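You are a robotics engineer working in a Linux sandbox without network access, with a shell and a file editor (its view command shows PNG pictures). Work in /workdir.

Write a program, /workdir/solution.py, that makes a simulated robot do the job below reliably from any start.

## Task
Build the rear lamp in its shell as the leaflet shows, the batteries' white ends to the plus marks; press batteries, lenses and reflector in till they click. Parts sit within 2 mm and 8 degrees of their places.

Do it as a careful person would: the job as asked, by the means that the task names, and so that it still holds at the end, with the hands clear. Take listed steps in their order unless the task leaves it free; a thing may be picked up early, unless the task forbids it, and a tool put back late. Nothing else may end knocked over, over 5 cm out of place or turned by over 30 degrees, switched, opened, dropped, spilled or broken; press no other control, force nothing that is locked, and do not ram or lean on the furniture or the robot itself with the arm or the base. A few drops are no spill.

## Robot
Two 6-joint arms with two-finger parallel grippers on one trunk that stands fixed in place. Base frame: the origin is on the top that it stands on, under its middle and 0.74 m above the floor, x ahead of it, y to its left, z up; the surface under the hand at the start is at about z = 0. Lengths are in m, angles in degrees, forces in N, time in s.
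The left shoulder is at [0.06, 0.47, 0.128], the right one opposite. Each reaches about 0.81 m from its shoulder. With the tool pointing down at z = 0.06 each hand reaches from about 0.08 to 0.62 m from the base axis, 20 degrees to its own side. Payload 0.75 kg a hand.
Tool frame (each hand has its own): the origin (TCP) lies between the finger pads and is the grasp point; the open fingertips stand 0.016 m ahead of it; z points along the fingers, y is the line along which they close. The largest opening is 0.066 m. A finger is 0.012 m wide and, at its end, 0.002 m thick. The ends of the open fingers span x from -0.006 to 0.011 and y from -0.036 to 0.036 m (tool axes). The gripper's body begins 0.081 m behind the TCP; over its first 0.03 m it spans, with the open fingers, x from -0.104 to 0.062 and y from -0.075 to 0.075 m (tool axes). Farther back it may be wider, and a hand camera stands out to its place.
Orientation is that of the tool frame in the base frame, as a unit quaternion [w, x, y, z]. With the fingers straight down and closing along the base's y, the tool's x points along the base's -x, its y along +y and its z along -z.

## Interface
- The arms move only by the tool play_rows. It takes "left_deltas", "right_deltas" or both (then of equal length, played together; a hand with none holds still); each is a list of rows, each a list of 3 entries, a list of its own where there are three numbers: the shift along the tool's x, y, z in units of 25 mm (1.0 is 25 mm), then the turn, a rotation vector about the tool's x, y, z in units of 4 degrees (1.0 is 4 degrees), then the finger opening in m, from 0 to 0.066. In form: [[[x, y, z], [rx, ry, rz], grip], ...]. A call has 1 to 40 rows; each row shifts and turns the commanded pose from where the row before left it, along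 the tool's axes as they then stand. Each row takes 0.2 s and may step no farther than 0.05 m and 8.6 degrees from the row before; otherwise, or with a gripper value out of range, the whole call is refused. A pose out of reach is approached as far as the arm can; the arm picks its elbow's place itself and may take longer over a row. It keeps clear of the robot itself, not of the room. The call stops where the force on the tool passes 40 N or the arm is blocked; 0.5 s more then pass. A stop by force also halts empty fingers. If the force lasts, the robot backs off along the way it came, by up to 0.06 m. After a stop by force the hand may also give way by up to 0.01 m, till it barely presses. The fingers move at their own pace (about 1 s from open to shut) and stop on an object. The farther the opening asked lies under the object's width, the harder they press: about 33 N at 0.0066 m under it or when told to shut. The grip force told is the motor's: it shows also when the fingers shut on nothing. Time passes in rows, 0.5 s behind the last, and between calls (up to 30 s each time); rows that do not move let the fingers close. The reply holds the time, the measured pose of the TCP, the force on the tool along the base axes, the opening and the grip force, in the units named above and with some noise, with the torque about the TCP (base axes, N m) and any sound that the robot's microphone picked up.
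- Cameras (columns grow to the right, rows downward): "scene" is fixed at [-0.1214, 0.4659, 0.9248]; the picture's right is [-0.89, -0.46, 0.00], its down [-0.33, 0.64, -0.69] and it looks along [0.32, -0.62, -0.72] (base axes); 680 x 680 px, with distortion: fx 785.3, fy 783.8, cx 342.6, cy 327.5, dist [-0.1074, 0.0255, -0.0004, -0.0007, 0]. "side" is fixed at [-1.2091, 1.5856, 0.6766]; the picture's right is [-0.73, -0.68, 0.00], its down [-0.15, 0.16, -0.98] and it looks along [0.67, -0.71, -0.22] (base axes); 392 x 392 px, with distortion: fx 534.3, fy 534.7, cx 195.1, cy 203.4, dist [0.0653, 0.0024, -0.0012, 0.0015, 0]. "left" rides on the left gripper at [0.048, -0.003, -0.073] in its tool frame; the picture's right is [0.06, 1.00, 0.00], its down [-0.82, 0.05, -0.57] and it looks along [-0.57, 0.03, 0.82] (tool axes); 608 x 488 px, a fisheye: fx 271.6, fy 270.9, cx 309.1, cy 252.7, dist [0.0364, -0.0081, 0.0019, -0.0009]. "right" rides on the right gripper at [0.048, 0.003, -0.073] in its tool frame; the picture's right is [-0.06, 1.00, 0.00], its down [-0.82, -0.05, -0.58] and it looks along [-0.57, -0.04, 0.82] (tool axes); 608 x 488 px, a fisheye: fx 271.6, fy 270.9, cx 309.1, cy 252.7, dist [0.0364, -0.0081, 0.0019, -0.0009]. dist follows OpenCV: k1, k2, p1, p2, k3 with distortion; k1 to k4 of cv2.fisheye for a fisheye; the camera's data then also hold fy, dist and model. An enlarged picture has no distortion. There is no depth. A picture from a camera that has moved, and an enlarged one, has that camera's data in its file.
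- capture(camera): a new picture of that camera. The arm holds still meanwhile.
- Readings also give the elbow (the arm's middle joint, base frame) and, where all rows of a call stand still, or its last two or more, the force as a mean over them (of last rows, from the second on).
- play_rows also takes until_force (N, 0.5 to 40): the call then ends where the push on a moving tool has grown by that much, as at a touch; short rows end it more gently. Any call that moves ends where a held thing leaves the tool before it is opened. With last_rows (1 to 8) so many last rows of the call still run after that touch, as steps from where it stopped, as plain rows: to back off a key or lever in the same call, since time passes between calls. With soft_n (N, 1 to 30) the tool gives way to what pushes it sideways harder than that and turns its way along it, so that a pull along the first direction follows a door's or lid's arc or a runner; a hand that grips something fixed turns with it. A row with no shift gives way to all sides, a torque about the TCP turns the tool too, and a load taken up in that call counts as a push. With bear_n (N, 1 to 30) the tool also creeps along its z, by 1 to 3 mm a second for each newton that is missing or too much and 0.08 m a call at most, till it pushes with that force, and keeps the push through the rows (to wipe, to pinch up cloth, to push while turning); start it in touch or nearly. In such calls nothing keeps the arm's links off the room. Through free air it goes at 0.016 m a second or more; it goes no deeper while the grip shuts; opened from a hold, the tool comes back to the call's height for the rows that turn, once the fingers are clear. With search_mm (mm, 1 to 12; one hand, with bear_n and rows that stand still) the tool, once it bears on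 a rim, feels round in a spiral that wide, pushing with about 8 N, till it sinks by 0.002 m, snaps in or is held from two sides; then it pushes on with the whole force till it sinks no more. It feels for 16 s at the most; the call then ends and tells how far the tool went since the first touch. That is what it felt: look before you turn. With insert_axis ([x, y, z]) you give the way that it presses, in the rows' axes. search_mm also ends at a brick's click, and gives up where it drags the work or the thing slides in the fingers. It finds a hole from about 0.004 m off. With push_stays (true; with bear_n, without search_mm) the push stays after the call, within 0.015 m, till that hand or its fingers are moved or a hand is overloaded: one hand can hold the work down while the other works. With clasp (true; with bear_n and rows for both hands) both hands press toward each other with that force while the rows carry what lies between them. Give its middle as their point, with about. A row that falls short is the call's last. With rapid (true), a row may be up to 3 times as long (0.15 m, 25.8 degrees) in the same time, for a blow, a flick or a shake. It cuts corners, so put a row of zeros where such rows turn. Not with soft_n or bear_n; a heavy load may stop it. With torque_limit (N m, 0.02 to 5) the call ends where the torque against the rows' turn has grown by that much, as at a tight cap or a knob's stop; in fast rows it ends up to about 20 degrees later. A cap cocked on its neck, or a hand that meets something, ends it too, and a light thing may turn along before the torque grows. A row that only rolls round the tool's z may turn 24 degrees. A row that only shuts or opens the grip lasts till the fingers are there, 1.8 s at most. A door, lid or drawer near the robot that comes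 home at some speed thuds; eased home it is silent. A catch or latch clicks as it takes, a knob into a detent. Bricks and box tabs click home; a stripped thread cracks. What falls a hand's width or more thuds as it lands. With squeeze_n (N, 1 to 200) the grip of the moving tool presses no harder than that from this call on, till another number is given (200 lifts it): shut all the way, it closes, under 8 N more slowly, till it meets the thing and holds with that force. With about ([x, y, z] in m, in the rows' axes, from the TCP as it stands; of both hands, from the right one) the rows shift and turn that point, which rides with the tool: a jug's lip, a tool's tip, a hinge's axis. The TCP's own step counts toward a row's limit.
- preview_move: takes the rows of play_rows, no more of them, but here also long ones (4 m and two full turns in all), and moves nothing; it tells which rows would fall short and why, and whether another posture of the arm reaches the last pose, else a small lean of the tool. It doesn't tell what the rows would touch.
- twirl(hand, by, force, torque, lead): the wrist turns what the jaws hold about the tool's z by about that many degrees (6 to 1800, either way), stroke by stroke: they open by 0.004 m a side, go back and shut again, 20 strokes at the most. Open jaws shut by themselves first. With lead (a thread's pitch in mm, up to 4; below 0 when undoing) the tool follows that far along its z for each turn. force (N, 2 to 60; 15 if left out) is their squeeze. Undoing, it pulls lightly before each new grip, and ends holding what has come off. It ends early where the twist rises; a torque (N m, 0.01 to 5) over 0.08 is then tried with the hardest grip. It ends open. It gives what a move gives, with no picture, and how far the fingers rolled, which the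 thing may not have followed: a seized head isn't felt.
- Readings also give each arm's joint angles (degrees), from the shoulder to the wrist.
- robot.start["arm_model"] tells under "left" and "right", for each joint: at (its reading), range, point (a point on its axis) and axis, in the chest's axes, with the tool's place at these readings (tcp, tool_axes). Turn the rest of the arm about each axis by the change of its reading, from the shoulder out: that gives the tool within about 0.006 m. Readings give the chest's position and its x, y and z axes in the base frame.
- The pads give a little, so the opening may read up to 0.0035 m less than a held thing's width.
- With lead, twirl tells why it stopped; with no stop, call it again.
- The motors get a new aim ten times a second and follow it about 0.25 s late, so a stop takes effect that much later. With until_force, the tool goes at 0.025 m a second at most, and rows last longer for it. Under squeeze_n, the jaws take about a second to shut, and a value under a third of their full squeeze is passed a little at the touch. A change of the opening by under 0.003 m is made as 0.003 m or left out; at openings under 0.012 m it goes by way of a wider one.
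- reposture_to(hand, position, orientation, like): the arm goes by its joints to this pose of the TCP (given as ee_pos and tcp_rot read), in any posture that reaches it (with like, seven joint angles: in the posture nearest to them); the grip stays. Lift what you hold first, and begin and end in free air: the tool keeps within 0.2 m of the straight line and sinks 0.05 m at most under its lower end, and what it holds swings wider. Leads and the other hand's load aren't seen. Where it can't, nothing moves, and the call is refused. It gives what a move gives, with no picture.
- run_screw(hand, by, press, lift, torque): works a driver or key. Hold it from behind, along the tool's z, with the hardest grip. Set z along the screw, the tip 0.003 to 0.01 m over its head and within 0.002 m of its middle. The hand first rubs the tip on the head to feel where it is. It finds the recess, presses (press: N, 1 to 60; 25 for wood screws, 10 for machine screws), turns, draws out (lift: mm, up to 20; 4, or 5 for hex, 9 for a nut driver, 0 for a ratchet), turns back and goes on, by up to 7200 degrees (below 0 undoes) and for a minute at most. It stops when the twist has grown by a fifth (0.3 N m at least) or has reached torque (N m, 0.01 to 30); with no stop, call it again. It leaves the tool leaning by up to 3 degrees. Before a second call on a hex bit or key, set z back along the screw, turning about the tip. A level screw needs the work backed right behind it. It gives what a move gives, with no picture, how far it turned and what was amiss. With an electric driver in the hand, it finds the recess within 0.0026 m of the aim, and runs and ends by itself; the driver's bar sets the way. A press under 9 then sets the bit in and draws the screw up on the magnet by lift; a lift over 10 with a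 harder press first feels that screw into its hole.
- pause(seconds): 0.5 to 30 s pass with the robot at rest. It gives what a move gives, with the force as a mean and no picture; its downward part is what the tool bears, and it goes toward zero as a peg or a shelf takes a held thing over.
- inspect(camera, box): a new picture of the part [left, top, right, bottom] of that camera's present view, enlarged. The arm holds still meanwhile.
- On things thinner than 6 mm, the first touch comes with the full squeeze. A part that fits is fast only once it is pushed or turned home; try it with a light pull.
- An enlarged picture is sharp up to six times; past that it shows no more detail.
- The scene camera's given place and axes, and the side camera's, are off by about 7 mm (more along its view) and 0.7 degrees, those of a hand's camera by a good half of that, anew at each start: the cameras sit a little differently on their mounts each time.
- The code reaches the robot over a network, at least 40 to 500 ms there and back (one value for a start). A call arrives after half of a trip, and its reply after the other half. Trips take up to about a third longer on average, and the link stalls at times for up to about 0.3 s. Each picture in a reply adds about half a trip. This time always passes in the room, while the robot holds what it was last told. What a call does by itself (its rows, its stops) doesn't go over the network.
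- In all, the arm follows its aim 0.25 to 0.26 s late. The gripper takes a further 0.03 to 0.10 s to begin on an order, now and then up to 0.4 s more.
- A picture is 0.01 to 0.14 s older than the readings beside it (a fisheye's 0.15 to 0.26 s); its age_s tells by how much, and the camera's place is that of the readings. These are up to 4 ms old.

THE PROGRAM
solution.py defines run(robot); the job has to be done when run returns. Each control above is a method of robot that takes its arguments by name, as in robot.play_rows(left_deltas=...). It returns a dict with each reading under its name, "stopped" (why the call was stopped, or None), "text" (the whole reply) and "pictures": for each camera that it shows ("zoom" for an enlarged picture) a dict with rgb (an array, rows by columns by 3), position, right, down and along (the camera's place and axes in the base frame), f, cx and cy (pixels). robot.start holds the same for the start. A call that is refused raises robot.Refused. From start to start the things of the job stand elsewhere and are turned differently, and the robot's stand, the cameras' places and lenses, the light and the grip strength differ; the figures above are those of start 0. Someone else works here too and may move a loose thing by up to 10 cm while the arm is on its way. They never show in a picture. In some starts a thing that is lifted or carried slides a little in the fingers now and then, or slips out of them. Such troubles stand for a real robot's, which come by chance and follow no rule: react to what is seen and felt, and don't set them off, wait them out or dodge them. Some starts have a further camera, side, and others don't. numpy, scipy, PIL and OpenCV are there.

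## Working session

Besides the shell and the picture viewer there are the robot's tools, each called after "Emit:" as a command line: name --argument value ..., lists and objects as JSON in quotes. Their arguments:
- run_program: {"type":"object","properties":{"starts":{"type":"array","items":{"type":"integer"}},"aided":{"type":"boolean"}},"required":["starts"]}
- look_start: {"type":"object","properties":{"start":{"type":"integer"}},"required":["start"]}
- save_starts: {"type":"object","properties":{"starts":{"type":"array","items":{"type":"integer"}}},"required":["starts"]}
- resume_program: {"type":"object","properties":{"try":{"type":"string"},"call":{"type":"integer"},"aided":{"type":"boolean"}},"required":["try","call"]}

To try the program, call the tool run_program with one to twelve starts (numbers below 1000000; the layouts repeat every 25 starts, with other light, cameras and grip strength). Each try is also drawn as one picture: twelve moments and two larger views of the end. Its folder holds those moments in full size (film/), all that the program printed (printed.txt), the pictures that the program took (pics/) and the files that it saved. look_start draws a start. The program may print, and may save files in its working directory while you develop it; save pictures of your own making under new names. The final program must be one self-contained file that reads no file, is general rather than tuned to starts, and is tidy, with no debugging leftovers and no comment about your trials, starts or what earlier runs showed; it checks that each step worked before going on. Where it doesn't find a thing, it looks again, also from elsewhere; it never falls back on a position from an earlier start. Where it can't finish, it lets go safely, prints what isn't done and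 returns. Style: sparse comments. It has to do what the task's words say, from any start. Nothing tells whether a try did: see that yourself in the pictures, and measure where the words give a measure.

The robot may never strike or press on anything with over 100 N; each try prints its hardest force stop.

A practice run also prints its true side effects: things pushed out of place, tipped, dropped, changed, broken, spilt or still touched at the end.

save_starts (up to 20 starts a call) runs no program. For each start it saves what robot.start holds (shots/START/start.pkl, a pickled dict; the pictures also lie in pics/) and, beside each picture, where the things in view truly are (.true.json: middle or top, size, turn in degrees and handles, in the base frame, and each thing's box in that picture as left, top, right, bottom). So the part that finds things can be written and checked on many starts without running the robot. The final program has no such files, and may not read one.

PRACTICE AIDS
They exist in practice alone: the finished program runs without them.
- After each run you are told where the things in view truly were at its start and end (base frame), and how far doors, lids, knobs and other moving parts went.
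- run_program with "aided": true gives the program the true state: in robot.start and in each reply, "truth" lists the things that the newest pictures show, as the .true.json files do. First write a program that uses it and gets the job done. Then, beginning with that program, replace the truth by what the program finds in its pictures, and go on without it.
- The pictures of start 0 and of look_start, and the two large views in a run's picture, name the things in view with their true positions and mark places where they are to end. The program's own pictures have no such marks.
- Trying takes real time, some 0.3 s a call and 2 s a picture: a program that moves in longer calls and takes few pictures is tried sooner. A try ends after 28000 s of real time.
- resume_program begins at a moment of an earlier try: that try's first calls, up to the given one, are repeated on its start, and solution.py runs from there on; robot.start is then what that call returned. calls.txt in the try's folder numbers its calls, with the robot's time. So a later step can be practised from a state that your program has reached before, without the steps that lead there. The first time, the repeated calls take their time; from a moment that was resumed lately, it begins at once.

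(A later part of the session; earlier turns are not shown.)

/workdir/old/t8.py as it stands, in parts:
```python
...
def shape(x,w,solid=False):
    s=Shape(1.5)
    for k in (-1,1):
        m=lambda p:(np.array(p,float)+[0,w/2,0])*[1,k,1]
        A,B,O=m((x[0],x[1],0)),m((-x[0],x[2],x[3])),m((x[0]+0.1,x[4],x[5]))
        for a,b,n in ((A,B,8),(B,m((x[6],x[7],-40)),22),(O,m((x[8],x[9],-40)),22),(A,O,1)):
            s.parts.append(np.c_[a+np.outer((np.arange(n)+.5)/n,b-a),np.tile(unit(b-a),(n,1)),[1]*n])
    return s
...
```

Emit:
run_program --starts '[209,210,211,212,213,214,215,216,217,218,219,220]'

```text
start 209: the program ran to its end; ended at 1085 s after 599 calls; force stops 0; side effects: none; picture: runs/068_start209/film.png
truly, at the start (base frame, m): circuit board middle [0.328, -0.042, 0.016], turned 18.0 degrees; mirror cup middle [0.231, -0.223, 0.009], turned 35.0 degrees; mirror cup middle [0.139, -0.028, 0.005], turned 45.0 degrees; lamp button middle [0.158, -0.191, 0.006], turned 143.0 degrees; battery middle [0.238, -0.288, 0.009], turned -71.0 degrees; side lens middle [0.403, -0.125, 0.007], turned -151.0 degrees; battery middle [0.277, -0.369, 0.009], turned -82.0 degrees; side lens middle [0.123, -0.112, 0.003], turned -107.0 degrees; lamp lens middle [0.086, -0.235, 0.011], turned 81.0 degrees; reflector middle [0.41, -0.462, 0.013], turned 85.0 degrees; new jockey wheel middle [0.238, 0.355, 0.015], turned -90.0 degrees; cage plate middle [0.44, 0.222, 0.014], turned -90.0 degrees; new jockey wheel middle [0.238, 0.27, 0.015], turned -90.0 degrees; leaflet middle [0.629, 0.25, 0.133], turned -90.0 degrees; lamp shell middle [0.33, -0.21, 0.012], turned -90.0 degrees; thumb nut middle [0.277, 0.188, 0.013], turned -90.0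 degrees
truly, at the end (base frame, m): circuit board middle [0.344, -0.21, 0.018], turned -90.0 degrees; mirror cup middle [0.344, -0.188, 0.019], turned -174.0 degrees; mirror cup middle [0.345, -0.231, 0.019], turned 45.0 degrees; lamp button middle [0.344, -0.21, 0.027], turned -158.0 degrees; battery middle [0.317, -0.185, 0.016], turned -90.0 degrees; side lens middle [0.33, -0.271, 0.018], turned -90.0 degrees; battery middle [0.317, -0.234, 0.017], turned -90.0 degrees; side lens middle [0.33, -0.148, 0.018], turned 90.0 degrees; lamp lens middle [0.344, -0.21, 0.018], turned 90.0 degrees; reflector middle [0.317, -0.21, 0.018], turned 90.0 degrees; lamp shell middle [0.33, -0.21, 0.012], turned -90.0 degrees; new jockey wheel middle [0.238, 0.355, 0.015], turned -90.0 degrees; cage plate middle [0.44, 0.222, 0.014], turned -90.0 degrees; new jockey wheel middle [0.238, 0.27, 0.015], turned -90.0 degrees; leaflet middle [0.629, 0.25, 0.133], turned -90.0 degrees; leaflet middle [0.616, -0.218, 0.133], turned -92.0 degrees
The rear lamp is built.

start 210: the program ran to its end; ended at 954 s after 604 calls; force stops 0; side effects: none; picture: runs/068_start210/film.png
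truly, at the start (base frame, m): circuit board middle [0.12, -0.191, 0.006], turned 111.0 degrees; mirror cup middle [0.271, -0.29, 0.009], turned 74.0 degrees; mirror cup middle [0.395, 0.027, 0.005], turned -149.0 degrees; lamp button middle [0.083, -0.117, 0.006], turned -107.0 degrees; battery middle [0.235, -0.329, 0.009], turned -91.0 degrees; side lens middle [0.431, -0.218, 0.007], turned 21.0 degrees; battery middle [0.262, -0.355, 0.014], turned -90.0 degrees; side lens middle [0.429, -0.069, 0.007], turned -76.0 degrees; lamp lens middle [0.26, -0.208, 0.015], turned -77.0 degrees; reflector middle [0.371, -0.384, 0.015], turned -51.0 degrees; new jockey wheel middle [0.238, 0.355, 0.015], turned -90.0 degrees; cage plate middle [0.44, 0.222, 0.014], turned -90.0 degrees; new jockey wheel middle [0.238, 0.27, 0.015], turned -90.0 degrees; leaflet middle [0.629, 0.25, 0.133], turned -90.0 degrees; leaflet middle [0.598, -0.296, 0.133], turned -93.0 degrees; thumb nut middle [0.277, 0.188, 0.013], turned -90.0 degrees
truly, at the end (base frame, m): circuit board middle [0.344, -0.209, 0.018], turned -90.0 degrees; mirror cup middle [0.344, -0.187, 0.019], turned 150.0 degrees; mirror cup middle [0.344, -0.231, 0.019], turned -150.0 degrees; lamp button middle [0.344, -0.209, 0.027], turned -32.0 degrees; battery middle [0.317, -0.234, 0.016], turned -90.0 degrees; side lens middle [0.331, -0.271, 0.018], turned -90.0 degrees; battery middle [0.317, -0.185, 0.016], turned -90.0 degrees; side lens middle [0.331, -0.148, 0.018], turned 90.0 degrees; lamp lens middle [0.344, -0.209, 0.018], turned -90.0 degrees; reflector middle [0.317, -0.209, 0.018], turned -90.0 degrees; lamp shell middle [0.331, -0.209, 0.012], turned -90.0 degrees; new jockey wheel middle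 [0.238, 0.355, 0.015], turned -90.0 degrees; cage plate middle [0.44, 0.222, 0.014], turned -90.0 degrees; new jockey wheel middle [0.238, 0.27, 0.015], turned -90.0 degrees; leaflet middle [0.598, -0.296, 0.133], turned -93.0 degrees; leaflet middle [0.629, 0.25, 0.133], turned -90.0 degrees
The rear lamp is built.

start 211: the program ran to its end; ended at 1031 s after 564 calls; force stops 0; side effects: none; picture: runs/068_start211/film.png
truly, at the start (base frame, m): circuit board middle [0.101, -0.308, 0.006], turned 118.0 degrees; mirror cup middle [0.409, -0.039, 0.009], turned -9.0 degrees; mirror cup middle [0.314, -0.103, 0.009], turned 57.0 degrees; lamp button middle [0.243, -0.235, 0.01], turned 99.0 degrees; battery middle [0.314, -0.333, 0.009], turned -89.0 degrees; side lens middle [0.397, -0.276, 0.007], turned 21.0 degrees; battery middle [0.281, -0.367, 0.009], turned -100.0 degrees; side lens middle [0.37, -0.07, 0.007], turned 14.0 degrees; lamp lens middle [0.118, -0.086, 0.011], turned 152.0 degrees; reflector middle [0.334, -0.448, 0.014], turned -88.0 degrees; scrap tray middle [0.295, 0.082, 0.011], turned -90.0 degrees; thumb nut middle [0.277, 0.188, 0.013], turned -90.0 degrees; thumb nut middle [0.222, 0.188, 0.013], turned -90.0 degrees; worn jockey wheel middle [0.47, 0.053, 0.003], turned -90.0 degrees; lamp shell middle [0.33, -0.21, 0.012], turned -90.0 degrees; worn jockey wheel middle [0.47, 0.115, 0.003], turned -90.0 degrees
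truly, at the end (base frame, m): circuit board middle [0.344, -0.209, 0.018], turned -90.0 degrees; mirror cup middle [0.344, -0.188, 0.019], turned -112.0 degrees; mirror cup middle [0.344, -0.231, 0.019], turned -150.0 degrees; lamp button middle [0.344, -0.209, 0.027], turned 131.0 degrees; battery middle [0.317, -0.185, 0.016], turned -90.0 degrees; side lens middle [0.33, -0.271, 0.018], turned -90.0 degrees; battery middle [0.317, -0.234, 0.016], turned -91.0 degrees; side lens middle [0.33, -0.148, 0.018], turned 90.0 degrees; lamp lens middle [0.344, -0.21, 0.018], turned -90.0 degrees; reflector middle [0.316, -0.21, 0.018], turned 90.0 degrees; new jockey wheel middle [0.238, 0.355, 0.015], turned -90.0 degrees; lamp shell middle [0.33, -0.21, 0.012], turned -90.0 degrees; new jockey wheel middle [0.238, 0.27, 0.015], turned -90.0 degrees; thumb nut middle [0.277, 0.188, 0.013], turned -90.0 degrees; thumb nut middle [0.222, 0.188, 0.013], turned -90.0 degrees; cage plate middle [0.44, 0.222, 0.014], turned -90.0 degrees
The rear lamp is built.

start 212: the program ran to its end; ended at 1007 s after 521 calls; force stops 0; side effects: none; picture: runs/068_start212/film.png
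truly, at the start (base frame, m): circuit board middle [0.125, -0.085, 0.006], turned -61.0 degrees; mirror cup middle [0.359, -0.06, 0.009], turned -65.0 degrees; mirror cup middle [0.244, -0.188, 0.009], turned 83.0 degrees; lamp button middle [0.354, -0.134, 0.01], turned 161.0 degrees; battery middle [0.232, -0.297, 0.009], turned -59.0 degrees; side lens middle [0.416, -0.401, 0.007], turned 71.0 degrees; battery middle [0.222, -0.364, 0.009], turned -98.0 degrees; side lens middle [0.415, -0.201, 0.007], turned 97.0 degrees; lamp lens middle [0.115, -0.29, 0.011], turned 152.0 degrees; reflector middle [0.431, -0.054, 0.015], turned 128.0 degrees; lamp shell middle [0.33, -0.26, 0.012], turned -90.0 degrees; new jockey wheel middle [0.238, 0.305, 0.015], turned -90.0 degrees; leaflet middle [0.62, -0.267, 0.133], turned -88.0 degrees; sixteen-tooth cog middle [0.168, 0.66, 0.021], turned -90.0 degrees; new jockey wheel middle [0.238, 0.22, 0.015], turned -90.0 degrees; cage plate middle [0.44, 0.172, 0.014], turned -90.0 degrees
truly, at the end (base frame, m): circuit board middle [0.344, -0.26, 0.018], turned -90.0 degrees; mirror cup middle [0.345, -0.282, 0.019], turned 0.0 degrees; mirror cup middle [0.345, -0.238, 0.019], turned 151.0 degrees; lamp button middle [0.344, -0.26, 0.027], turned 117.0 degrees; battery middle [0.316, -0.285, 0.016], turned -90.0 degrees; side lens middle [0.33, -0.199, 0.018], turned 90.0 degrees; battery middle [0.316, -0.236, 0.016], turned -90.0 degrees; side lens middle [0.33, -0.322, 0.018], turned -90.0 degrees; lamp lens middle [0.344, -0.26, 0.018], turned -90.0 degrees; reflector middle [0.316, -0.26, 0.018], turned 90.0 degrees; lamp shell middle [0.33, -0.26, 0.012], turned -90.0 degrees; new jockey wheel middle [0.238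, 0.305, 0.015], turned -90.0 degrees; leaflet middle [0.62, -0.267, 0.133], turned -88.0 degrees; sixteen-tooth cog middle [0.168, 0.66, 0.021], turned -90.0 degrees; new jockey wheel middle [0.238, 0.22, 0.015], turned -90.0 degrees; cage plate middle [0.44, 0.172, 0.014], turned -90.0 degrees
The rear lamp is built.

start 213: the program ran to its end; ended at 1233 s after 704 calls; force stops 0; side effects: none; picture: runs/068_start213/film.png
truly, at the start (base frame, m): circuit board middle [0.165, -0.224, 0.008], turned 62.0 degrees; mirror cup middle [0.334, -0.497, 0.005], turned -72.0 degrees; mirror cup middle [0.314, -0.372, 0.009], turned 91.0 degrees; lamp button middle [0.259, -0.156, 0.01], turned -134.0 degrees; battery middle [0.233, -0.337, 0.009], turned -93.0 degrees; side lens middle [0.456, -0.227, 0.007], turned -30.0 degrees; battery middle [0.25, -0.276, 0.009], turned -100.0 degrees; side lens middle [0.164, -0.12, 0.003], turned -91.0 degrees; lamp lens middle [0.353, -0.039, 0.015], turned 96.0 degrees; reflector middle [0.429, -0.331, 0.015], turned -103.0 degrees; new jockey wheel middle [0.238, 0.355, 0.015], turned -90.0 degrees; cage plate middle [0.44, 0.222, 0.014], turned -90.0 degrees; new jockey wheel middle [0.238, 0.27, 0.015], turned -90.0 degrees; leaflet middle [0.629, 0.25, 0.133], turned -90.0 degrees; lamp shell middle [0.33, -0.21, 0.012], turned -90.0 degrees; leaflet middle [0.603, -0.245, 0.133], turned -93.0 degrees
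truly, at the end (base frame, m): circuit board middle [0.344, -0.21, 0.018], turned -90.0 degrees; mirror cup middle [0.344, -0.232, 0.019], turned -41.0 degrees; mirror cup middle [0.344, -0.188, 0.019], turned 166.0 degrees; lamp button middle [0.344, -0.21, 0.027], turned 46.0 degrees; battery middle [0.316, -0.186, 0.016], turned -89.0 degrees; side lens middle [0.33, -0.272, 0.018], turned -90.0 degrees; battery middle [0.317, -0.235, 0.016], turned -90.0 degrees; side lens middle [0.33, -0.149, 0.018], turned 90.0 degrees; lamp lens middle [0.344, -0.21, 0.018], turned 90.0 degrees; reflector middle [0.317, -0.21, 0.018], turned 90.0 degrees; lamp shell middle [0.33, -0.21, 0.012], turned -90.0 degrees; leaflet middle [0.603, -0.245, 0.133], turned -93.0 degrees; new jockey wheel middle [0.238, 0.355, 0.015], turned -90.0 degrees; cage plate middle [0.44, 0.222, 0.014], turned -90.0 degrees; leaflet middle [0.629, 0.25, 0.133], turned -90.0 degrees; new jockey wheel middle [0.238, 0.27, 0.015], turned -90.0 degrees
The rear lamp is built.

start 214: the program ran to its end; ended at 1145 s after 610 calls; force stops 0; side effects: none; picture: runs/068_start214/film.png
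truly, at the start (base frame, m): circuit board middle [0.103, -0.235, 0.006], turned 113.0 degrees; mirror cup middle [0.291, 0.001, 0.007], turned -57.0 degrees; mirror cup middle [0.265, -0.042, 0.009], turned -126.0 degrees; lamp button middle [0.249, -0.187, 0.01], turned -27.0 degrees; battery middle [0.346, -0.347, 0.009], turned -98.0 degrees; side lens middle [0.428, -0.255, 0.007], turned 33.0 degrees; battery middle [0.313, -0.341, 0.009], turned -84.0 degrees; side lens middle [0.508, -0.003, 0.003], turned 78.0 degrees; lamp lens middle [0.423, -0.119, 0.015], turned -91.0 degrees; reflector middle [0.296, -0.085, 0.015], turned 180.0 degrees; new jockey wheel middle [0.238, 0.355, 0.015], turned -90.0 degrees; leaflet middle [0.594, -0.27, 0.133], turned -92.0 degrees; lamp shell middle [0.33, -0.21, 0.012], turned -90.0 degrees; cage plate middle [0.44, 0.222, 0.014], turned -90.0 degrees; new jockey wheel middle [0.238, 0.27, 0.015], turned -90.0 degrees; leaflet middle [0.629, 0.25, 0.133], turned -90.0 degrees
truly, at the end (base frame, m): circuit board middle [0.344, -0.209, 0.018], turned -90.0 degrees; mirror cup middle [0.344, -0.231, 0.019], turned -158.0 degrees; lamp button middle [0.344, -0.209, 0.027], turned 123.0 degrees; battery middle [0.317, -0.185, 0.017], turned -90.0 degrees; side lens middle [0.33, -0.271, 0.018], turned -90.0 degrees; side lens middle [0.33, -0.148, 0.018], turned 90.0 degrees; lamp lens middle [0.344, -0.21, 0.018], turned -90.0 degrees; reflector middle [0.317, -0.21, 0.018], turned -90.0 degrees; lamp shell middle [0.33, -0.21, 0.012], turned -90.0 degrees; new jockey wheel middle [0.238, 0.355, 0.015], turned -90.0 degrees; leaflet middle [0.594, -0.27, 0.133], turned -92.0 degrees; cage plate middle [0.44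, 0.222, 0.014], turned -90.0 degrees; new jockey wheel middle [0.238, 0.27, 0.015], turned -90.0 degrees; leaflet middle [0.629, 0.25, 0.133], turned -90.0 degrees; thumb nut middle [0.277, 0.188, 0.013], turned -90.0 degrees; sixteen-tooth cog middle [0.168, 0.71, 0.021], turned -90.0 degrees
Trying again: the lamp lens has gone.
The rear lamp is built.

start 215: the program ran to its end; ended at 1059 s after 600 calls; force stops 0; side effects: none; picture: runs/068_start215/film.png
truly, at the start (base frame, m): circuit board middle [0.25, -0.26, 0.01], turned 108.0 degrees; mirror cup middle [0.273, -0.01, 0.009], turned -109.0 degrees; mirror cup middle [0.237, -0.007, 0.009], turned -169.0 degrees; lamp button middle [0.147, -0.284, 0.006], turned -151.0 degrees; battery middle [0.218, -0.355, 0.014], turned -90.0 degrees; side lens middle [0.421, -0.2, 0.007], turned -13.0 degrees; battery middle [0.263, -0.365, 0.014], turned -97.0 degrees; side lens middle [0.267, -0.114, 0.007], turned -178.0 degrees; lamp lens middle [0.455, -0.049, 0.015], turned 97.0 degrees; reflector middle [0.355, -0.356, 0.015], turned -156.0 degrees; new jockey wheel middle [0.238, 0.355, 0.015], turned -90.0 degrees; lamp shell middle [0.33, -0.21, 0.012], turned -90.0 degrees; cage plate middle [0.44, 0.222, 0.014], turned -90.0 degrees; new jockey wheel middle [0.238, 0.27, 0.015], turned -90.0 degrees; leaflet middle [0.629, 0.25, 0.133], turned -90.0 degrees; leaflet middle [0.614, -0.292, 0.133], turned -88.0 degrees
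truly, at the end (base frame, m): circuit board middle [0.344, -0.21, 0.018], turned -90.0 degrees; mirror cup middle [0.344, -0.188, 0.019], turned 23.0 degrees; mirror cup middle [0.344, -0.232, 0.019], turned 174.0 degrees; lamp button middle [0.344, -0.21, 0.027], turned 89.0 degrees; battery middle [0.316, -0.234, 0.017], turned -90.0 degrees; side lens middle [0.33, -0.271, 0.018], turned -90.0 degrees; battery middle [0.317, -0.185, 0.016], turned -90.0 degrees; side lens middle [0.33, -0.148, 0.018], turned 90.0 degrees; lamp lens middle [0.344, -0.21, 0.018], turned 90.0 degrees; reflector middle [0.317, -0.21, 0.018], turned -90.0 degrees; lamp shell middle [0.33, -0.21, 0.012], turned -90.0 degrees; new jockey wheel middle [0.238, 0.355, 0.015], turned -90.0 degrees; cage plate middle [0.44, 0.222, 0.014], turned -90.0 degrees; new jockey wheel middle [0.238, 0.27, 0.015], turned -90.0 degrees; leaflet middle [0.614, -0.292, 0.133], turned -88.0 degrees; leaflet middle [0.629, 0.25, 0.133], turned -90.0 degrees
The rear lamp is built.

start 216: the program ran to its end; ended at 917 s after 534 calls; force stops 0; side effects: none; picture: runs/068_start216/film.png
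truly, at the start (base frame, m): circuit board middle [0.069, -0.196, 0.006], turned -139.0 degrees; mirror cup middle [0.431, -0.029, 0.009], turned 103.0 degrees; mirror cup middle [0.258, -0.224, 0.009], turned 92.0 degrees; lamp button middle [0.322, -0.109, 0.01], turned -97.0 degrees; battery middle [0.297, -0.353, 0.009], turned -102.0 degrees; side lens middle [0.387, -0.097, 0.007], turned -44.0 degrees; battery middle [0.262, -0.355, 0.014], turned -90.0 degrees; side lens middle [0.358, -0.334, 0.007], turned 47.0 degrees; lamp lens middle [0.133, -0.047, 0.011], turned 3.0 degrees; reflector middle [0.388, -0.423, 0.014], turned -126.0 degrees; new jockey wheel middle [0.238, 0.355, 0.015], turned -90.0 degrees; cage plate middle [0.44, 0.222, 0.014], turned -90.0 degrees; new jockey wheel middle [0.238, 0.27, 0.015], turned -90.0 degrees; lamp shell middle [0.33, -0.21, 0.012], turned -90.0 degrees; leaflet middle [0.629, 0.25, 0.133], turned -90.0 degrees; thumb nut middle [0.277, 0.188, 0.013], turned -90.0 degrees
truly, at the end (base frame, m): circuit board middle [0.344, -0.21, 0.018], turned -90.0 degrees; mirror cup middle [0.345, -0.188, 0.019], turned 149.0 degrees; mirror cup middle [0.345, -0.231, 0.019], turned 108.0 degrees; lamp button middle [0.345, -0.209, 0.027], turned 22.0 degrees; battery middle [0.317, -0.234, 0.016], turned -90.0 degrees; side lens middle [0.33, -0.148, 0.018], turned 90.0 degrees; battery middle [0.317, -0.185, 0.016], turned -90.0 degrees; side lens middle [0.33, -0.271, 0.018], turned -90.0 degrees; lamp lens middle [0.344, -0.21, 0.018], turned 90.0 degrees; reflector middle [0.317, -0.21, 0.018], turned 90.0 degrees; lamp shell middle [0.33, -0.21, 0.012], turned -90.0 degrees; new jockey wheel middle [0.238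, 0.355, 0.015], turned -90.0 degrees; cage plate middle [0.44, 0.222, 0.014], turned -90.0 degrees; new jockey wheel middle [0.238, 0.27, 0.015], turned -90.0 degrees; leaflet middle [0.629, 0.25, 0.133], turned -90.0 degrees; thumb nut middle [0.277, 0.188, 0.013], turned -90.0 degrees
The rear lamp is built.

start 217: the program ran to its end; ended at 1030 s after 543 calls; force stops 0; side effects: none; picture: runs/068_start217/film.png
truly, at the start (base frame, m): circuit board middle [0.181, -0.144, 0.006], turned -90.0 degrees; mirror cup middle [0.339, -0.079, 0.009], turned 162.0 degrees; mirror cup middle [0.506, -0.063, 0.005], turned -89.0 degrees; lamp button middle [0.289, -0.442, 0.006], turned -38.0 degrees; battery middle [0.236, -0.237, 0.009], turned -105.0 degrees; side lens middle [0.185, -0.352, 0.006], turned 180.0 degrees; battery middle [0.364, -0.359, 0.009], turned -91.0 degrees; side lens middle [0.416, -0.18, 0.007], turned 138.0 degrees; lamp lens middle [0.407, -0.325, 0.015], turned 100.0 degrees; reflector middle [0.097, -0.205, 0.011], turned 126.0 degrees; new jockey wheel middle [0.238, 0.355, 0.015], turned -90.0 degrees; cage plate middle [0.44, 0.222, 0.014], turned -90.0 degrees; new jockey wheel middle [0.238, 0.27, 0.015], turned -90.0 degrees; leaflet middle [0.629, 0.25, 0.133], turned -90.0 degrees; lamp shell middle [0.33, -0.21, 0.012], turned -90.0 degrees; thumb nut middle [0.277, 0.188, 0.013], turned -90.0 degrees
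truly, at the end (base frame, m): circuit board middle [0.344, -0.209, 0.018], turned -90.0 degrees; mirror cup middle [0.344, -0.188, 0.019], turned -63.0 degrees; mirror cup middle [0.344, -0.231, 0.019], turned 16.0 degrees; lamp button middle [0.344, -0.209, 0.027], turned -114.0 degrees; battery middle [0.317, -0.185, 0.016], turned -90.0 degrees; side lens middle [0.33, -0.148, 0.018], turned 90.0 degrees; battery middle [0.317, -0.234, 0.016], turned -90.0 degrees; side lens middle [0.33, -0.271, 0.018], turned -90.0 degrees; lamp lens middle [0.344, -0.21, 0.018], turned 90.0 degrees; reflector middle [0.317, -0.21, 0.018], turned 90.0 degrees; lamp shell middle [0.33, -0.21, 0.012], turned -90.0 degrees; new jockey wheel middle [0.238, 0.355, 0.015], turned -90.0 degrees; cage plate middle [0.44, 0.222, 0.014], turned -90.0 degrees; new jockey wheel middle [0.238, 0.27, 0.015], turned -90.0 degrees; leaflet middle [0.629, 0.25, 0.133], turned -90.0 degrees; thumb nut middle [0.277, 0.188, 0.013], turned -90.0 degrees
The rear lamp is built.

start 218: the program ran to its end; ended at 1053 s after 632 calls; force stops 0; side effects: none; picture: runs/068_start218/film.png
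truly, at the start (base frame, m): circuit board middle [0.139, -0.1, 0.006], turned 89.0 degrees; mirror cup middle [0.258, -0.171, 0.009], turned -149.0 degrees; mirror cup middle [0.317, -0.051, 0.009], turned 143.0 degrees; lamp button middle [0.402, -0.449, 0.006], turned 168.0 degrees; battery middle [0.235, -0.373, 0.009], turned -91.0 degrees; side lens middle [0.102, -0.296, 0.003], turned 164.0 degrees; battery middle [0.337, -0.347, 0.009], turned -104.0 degrees; side lens middle [0.259, -0.292, 0.007], turned 77.0 degrees; lamp lens middle [0.436, -0.044, 0.015], turned 77.0 degrees; reflector middle [0.458, -0.338, 0.015], turned -81.0 degrees; lamp shell middle [0.33, -0.21, 0.012], turned -90.0 degrees; leaflet middle [0.599, -0.299, 0.133], turned -91.0 degrees; new jockey wheel middle [0.238, 0.355, 0.015], turned -90.0 degrees; cage plate middle [0.44, 0.222, 0.014], turned -90.0 degrees; new jockey wheel middle [0.238, 0.27, 0.015], turned -90.0 degrees; leaflet middle [0.629, 0.25, 0.133], turned -90.0 degrees
truly, at the end (base frame, m): mirror cup middle [0.345, -0.188, 0.019], turned -29.0 degrees; lamp button middle [0.345, -0.209, 0.027], turned -88.0 degrees; side lens middle [0.33, -0.148, 0.018], turned 90.0 degrees; side lens middle [0.33, -0.271, 0.018], turned -90.0 degrees; lamp lens middle [0.344, -0.21, 0.018], turned -90.0 degrees; reflector middle [0.317, -0.21, 0.018], turned -90.0 degrees; lamp shell middle [0.33, -0.21, 0.012], turned -90.0 degrees; new jockey wheel middle [0.238, 0.355, 0.015], turned -90.0 degrees; leaflet middle [0.599, -0.299, 0.133], turned -91.0 degrees; cage plate middle [0.44, 0.222, 0.014], turned -90.0 degrees; new jockey wheel middle [0.238, 0.27, 0.015], turned -90.0 degrees; leaflet middle [0.629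, 0.25, 0.133], turned -90.0 degrees; thumb nut middle [0.277, 0.188, 0.013], turned -90.0 degrees; sixteen-tooth cog middle [0.168, 0.71, 0.021], turned -90.0 degrees; thumb nut middle [0.222, 0.188, 0.013], turned -90.0 degrees; worn jockey wheel middle [0.47, 0.115, 0.003], turned -90.0 degrees
The rear lamp is built.

start 219: the program ran to its end; ended at 923 s after 588 calls; force stops 0; side effects: none; picture: runs/068_start219/film.png
truly, at the start (base frame, m): circuit board middle [0.277, -0.034, 0.015], turned -30.0 degrees; mirror cup middle [0.122, -0.072, 0.005], turned 94.0 degrees; mirror cup middle [0.297, -0.32, 0.009], turned -87.0 degrees; lamp button middle [0.41, -0.377, 0.01], turned -91.0 degrees; battery middle [0.219, -0.335, 0.014], turned -90.0 degrees; side lens middle [0.082, -0.232, 0.003], turned -77.0 degrees; battery middle [0.317, -0.37, 0.009], turned -105.0 degrees; side lens middle [0.406, -0.116, 0.007], turned 135.0 degrees; lamp lens middle [0.112, -0.164, 0.011], turned -167.0 degrees; reflector middle [0.115, -0.32, 0.011], turned 133.0 degrees; lamp shell middle [0.33, -0.21, 0.012], turned -90.0 degrees; new jockey wheel middle [0.238, 0.355, 0.015], turned -90.0 degrees; leaflet middle [0.595, -0.306, 0.133], turned -94.0 degrees; cage plate middle [0.44, 0.222, 0.014], turned -90.0 degrees; new jockey wheel middle [0.238, 0.27, 0.015], turned -90.0 degrees; leaflet middle [0.629, 0.25, 0.133], turned -90.0 degrees
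truly, at the end (base frame, m): circuit board middle [0.344, -0.209, 0.018], turned -90.0 degrees; mirror cup middle [0.344, -0.231, 0.019], turned -174.0 degrees; mirror cup middle [0.344, -0.188, 0.019], turned -25.0 degrees; lamp button middle [0.344, -0.21, 0.027], turned -30.0 degrees; battery middle [0.317, -0.185, 0.016], turned -90.0 degrees; side lens middle [0.331, -0.148, 0.018], turned 90.0 degrees; battery middle [0.317, -0.234, 0.016], turned -90.0 degrees; side lens middle [0.33, -0.271, 0.018], turned -90.0 degrees; lamp lens middle [0.344, -0.21, 0.018], turned -90.0 degrees; reflector middle [0.317, -0.21, 0.018], turned 90.0 degrees; lamp shell middle [0.33, -0.21, 0.012], turned -90.0 degrees; leaflet middle [0.595, -0.306, 0.133], turned -94.0 degrees; new jockey wheel middle [0.238, 0.355, 0.015], turned -90.0 degrees; cage plate middle [0.44, 0.222, 0.014], turned -90.0 degrees; new jockey wheel middle [0.238, 0.27, 0.015], turned -90.0 degrees; leaflet middle [0.629, 0.25, 0.133], turned -90.0 degrees
The rear lamp is built.

start 220: the program ran to its end; ended at 959 s after 545 calls; force stops 0; side effects: none; picture: runs/068_start220/film.png
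truly, at the start (base frame, m): circuit board middle [0.169, -0.211, 0.006], turned -83.0 degrees; mirror cup middle [0.252, -0.276, 0.009], turned 45.0 degrees; mirror cup middle [0.406, -0.25, 0.009], turned -71.0 degrees; lamp button middle [0.264, -0.074, 0.01], turned -161.0 degrees; battery middle [0.218, -0.355, 0.014], turned -90.0 degrees; side lens middle [0.407, -0.188, 0.007], turned -48.0 degrees; battery middle [0.332, -0.348, 0.009], turned -67.0 degrees; side lens middle [0.437, -0.405, 0.007], turned -78.0 degrees; lamp lens middle [0.421, -0.085, 0.015], turned -68.0 degrees; reflector middle [0.296, -0.427, 0.014], turned -22.0 degrees; scrap tray middle [0.295, 0.082, 0.011], turned -90.0 degrees; thumb nut middle [0.277, 0.188, 0.013], turned -90.0 degrees; thumb nut middle [0.222, 0.188, 0.013], turned -90.0 degrees; worn jockey wheel middle [0.47, 0.053, 0.003], turned -90.0 degrees; lamp shell middle [0.33, -0.21, 0.012], turned -90.0 degrees; worn jockey wheel middle [0.47, 0.115, 0.003], turned -90.0 degrees
truly, at the end (base frame, m): circuit board middle [0.344, -0.21, 0.018], turned -90.0 degrees; mirror cup middle [0.344, -0.231, 0.019], turned -90.0 degrees; mirror cup middle [0.345, -0.188, 0.019], turned -166.0 degrees; lamp button middle [0.344, -0.209, 0.027], turned -176.0 degrees; battery middle [0.317, -0.185, 0.017], turned -90.0 degrees; side lens middle [0.33, -0.271, 0.018], turned -90.0 degrees; battery middle [0.317, -0.234, 0.016], turned -89.0 degrees; side lens middle [0.33, -0.148, 0.018], turned 90.0 degrees; lamp lens middle [0.344, -0.21, 0.018], turned -90.0 degrees; reflector middle [0.317, -0.21, 0.018], turned -90.0 degrees; new jockey wheel middle [0.238, 0.355, 0.015], turned -90.0 degrees; lamp shell middle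 [0.33, -0.21, 0.012], turned -90.0 degrees; new jockey wheel middle [0.238, 0.27, 0.015], turned -90.0 degrees; thumb nut middle [0.277, 0.188, 0.013], turned -90.0 degrees; thumb nut middle [0.222, 0.188, 0.013], turned -90.0 degrees; cage plate middle [0.44, 0.222, 0.014], turned -90.0 degrees
The rear lamp is built.
```

```bash
cd /workdir; python3 inner.py runs/068_start*; cmp solution.py old/final4.py && echo same; ls runs/068_start213 | head; cat inner.py | head -30; python3 - <<'P'
import glob,cv2,numpy as np
ims=[]
for d in sorted(glob.glob('runs/068_start*')):
    im=cv2.imread(d+'/film.png'); h,w=im.shape[:2]
    c=cv2.resize(im[600:1000,720:1220],(400,320)); cv2.putText(c,d[-3:],(5,20),0,0.7,(255,0,255),2); ims.append(c)
cv2.imwrite('v/b.png',np.vstack([np.hstack(ims[i:i+4]) for i in (0,4,8)]))
P
```

```text
same
calls.txt
film
film.png
pics
printed.txt
solution.py
import sys,glob,cv2,numpy as np,os,re
ims=[]
for d in sys.argv[1:]:
    fs=sorted(glob.glob(d+'/pics/*_zoom.png'),key=lambda f:int(os.path.basename(f).split('_')[0]))
    s=''.join({'inspect':'i','play_rows':'p'}.get(l.split()[3],'x') for l in open(d+'/calls.txt'))
    m=list(re.finditer('(?=pipiipiipii)',s))
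    f=fs[s[:m[-1].start()].count('i')] if m else d+'/film.png'
    im=cv2.resize(cv2.imread(f),(400,400),interpolation=cv2.INTER_AREA)[40:330].copy(); cv2.putText(im,d.split('/')[1][4:]+' '+f.split('/')[-1][:3],(5,20),0,0.6,(255,0,255),2); ims.append(im)
while len(ims)%4: ims.append(np.zeros_like(ims[0]))
cv2.imwrite('v/inner.png',np.vstack([np.hstack(ims[i:i+4]) for i in range(0,len(ims),4)]))
```

View /workdir/v/inner.png

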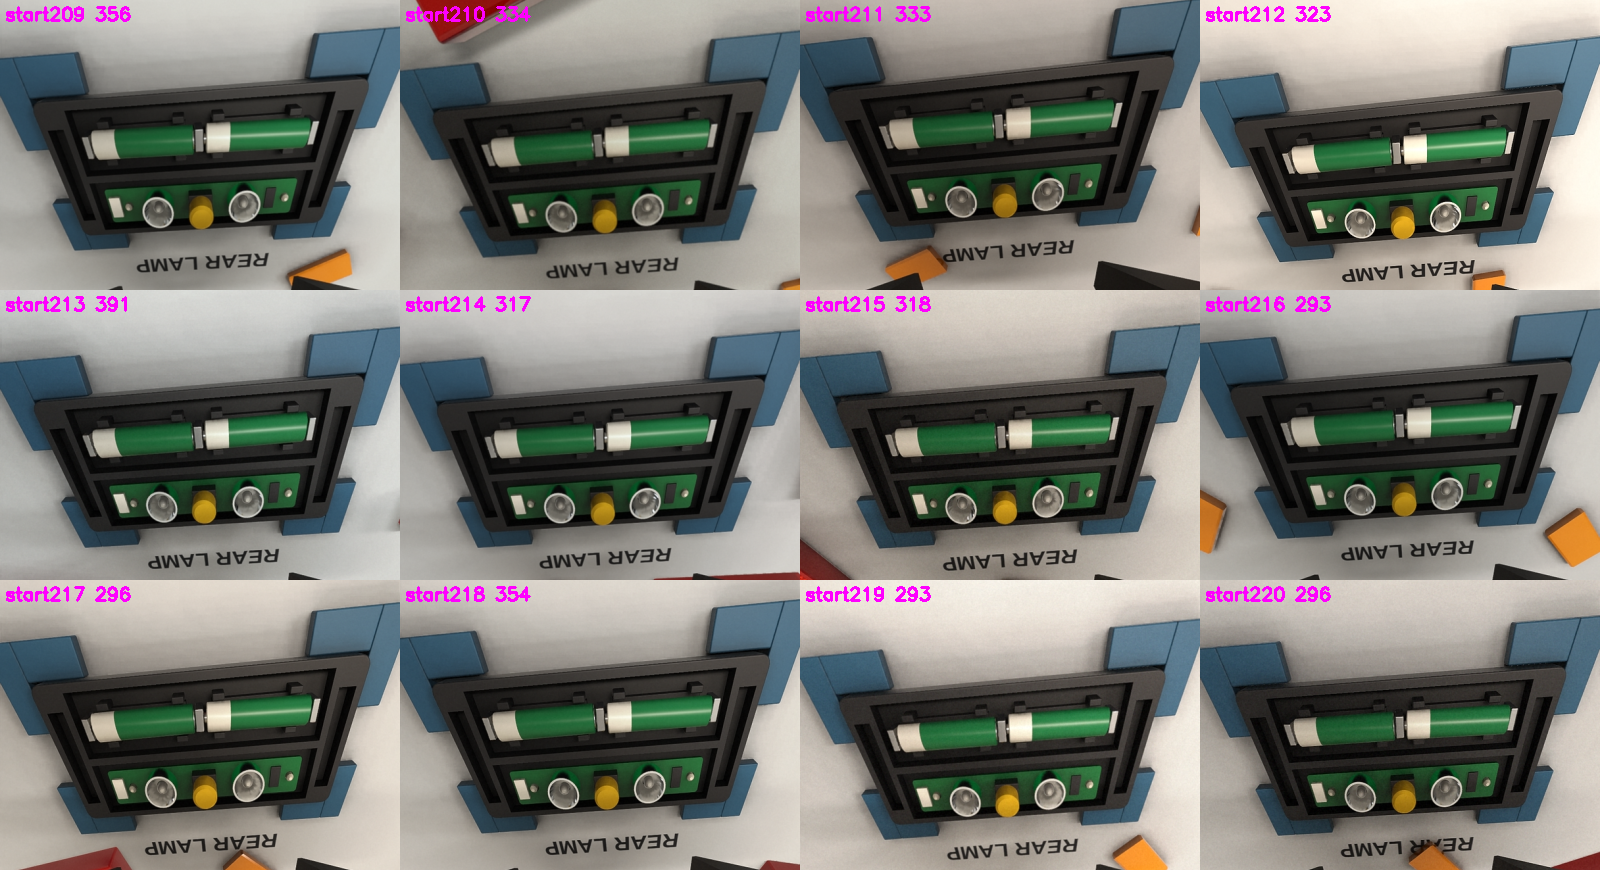

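View /workdir/v/b.png

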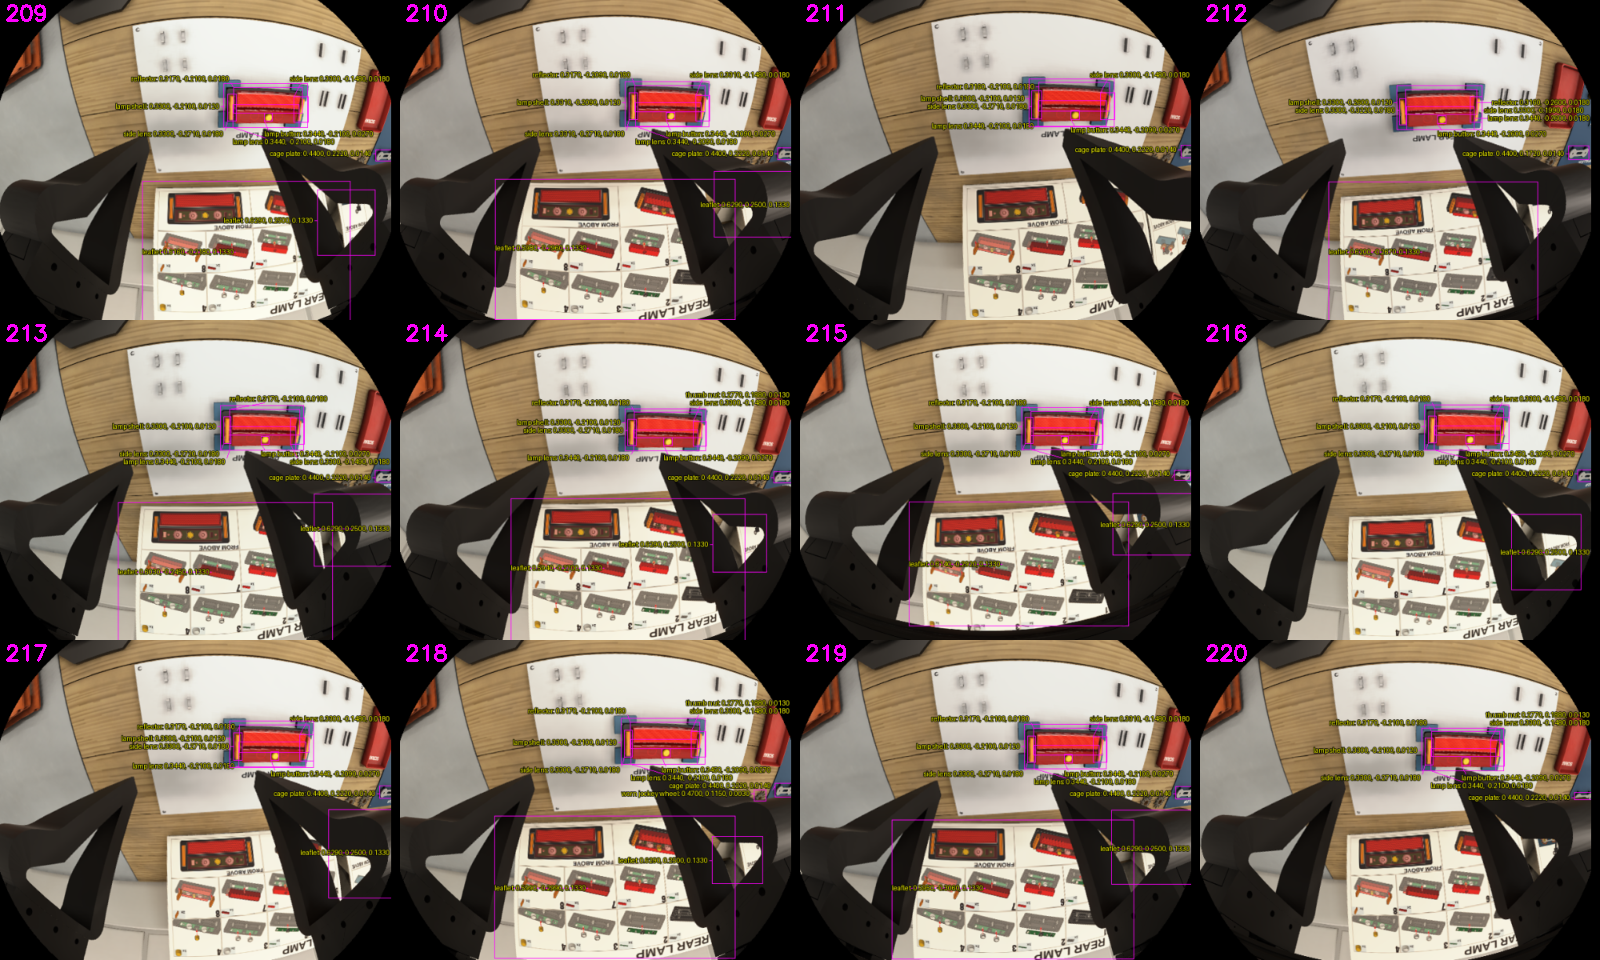

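```bash
cd /workdir; python3 - <<'P'
import glob,cv2,numpy as np,os
for d in sorted(glob.glob('runs/068_start*')): print(d[-3:],len(glob.glob(d+'/pics/*_zoom.png')),end='; ')
fs=sorted(glob.glob('runs/068_start213/pics/*_zoom.png'),key=lambda f:int(os.path.basename(f).split('_')[0]))[18:]
ims=[]
for f in fs:
    c=cv2.resize(cv2.imread(f),(100,100),interpolation=cv2.INTER_AREA); cv2.putText(c,os.path.basename(f)[:3],(2,11),0,0.4,(255,0,255),1); ims.append(c)
while len(ims)%16: ims.append(ims[0]*0)
cv2.imwrite('v/a.png',np.vstack([np.hstack(ims[i:i+16]) for i in range(0,len(ims),16)]))
P
```

```text
209 162; 210 146; 211 142; 212 135; 213 173; 214 153; 215 159; 216 146; 217 141; 218 163; 219 148; 220 140; 
```

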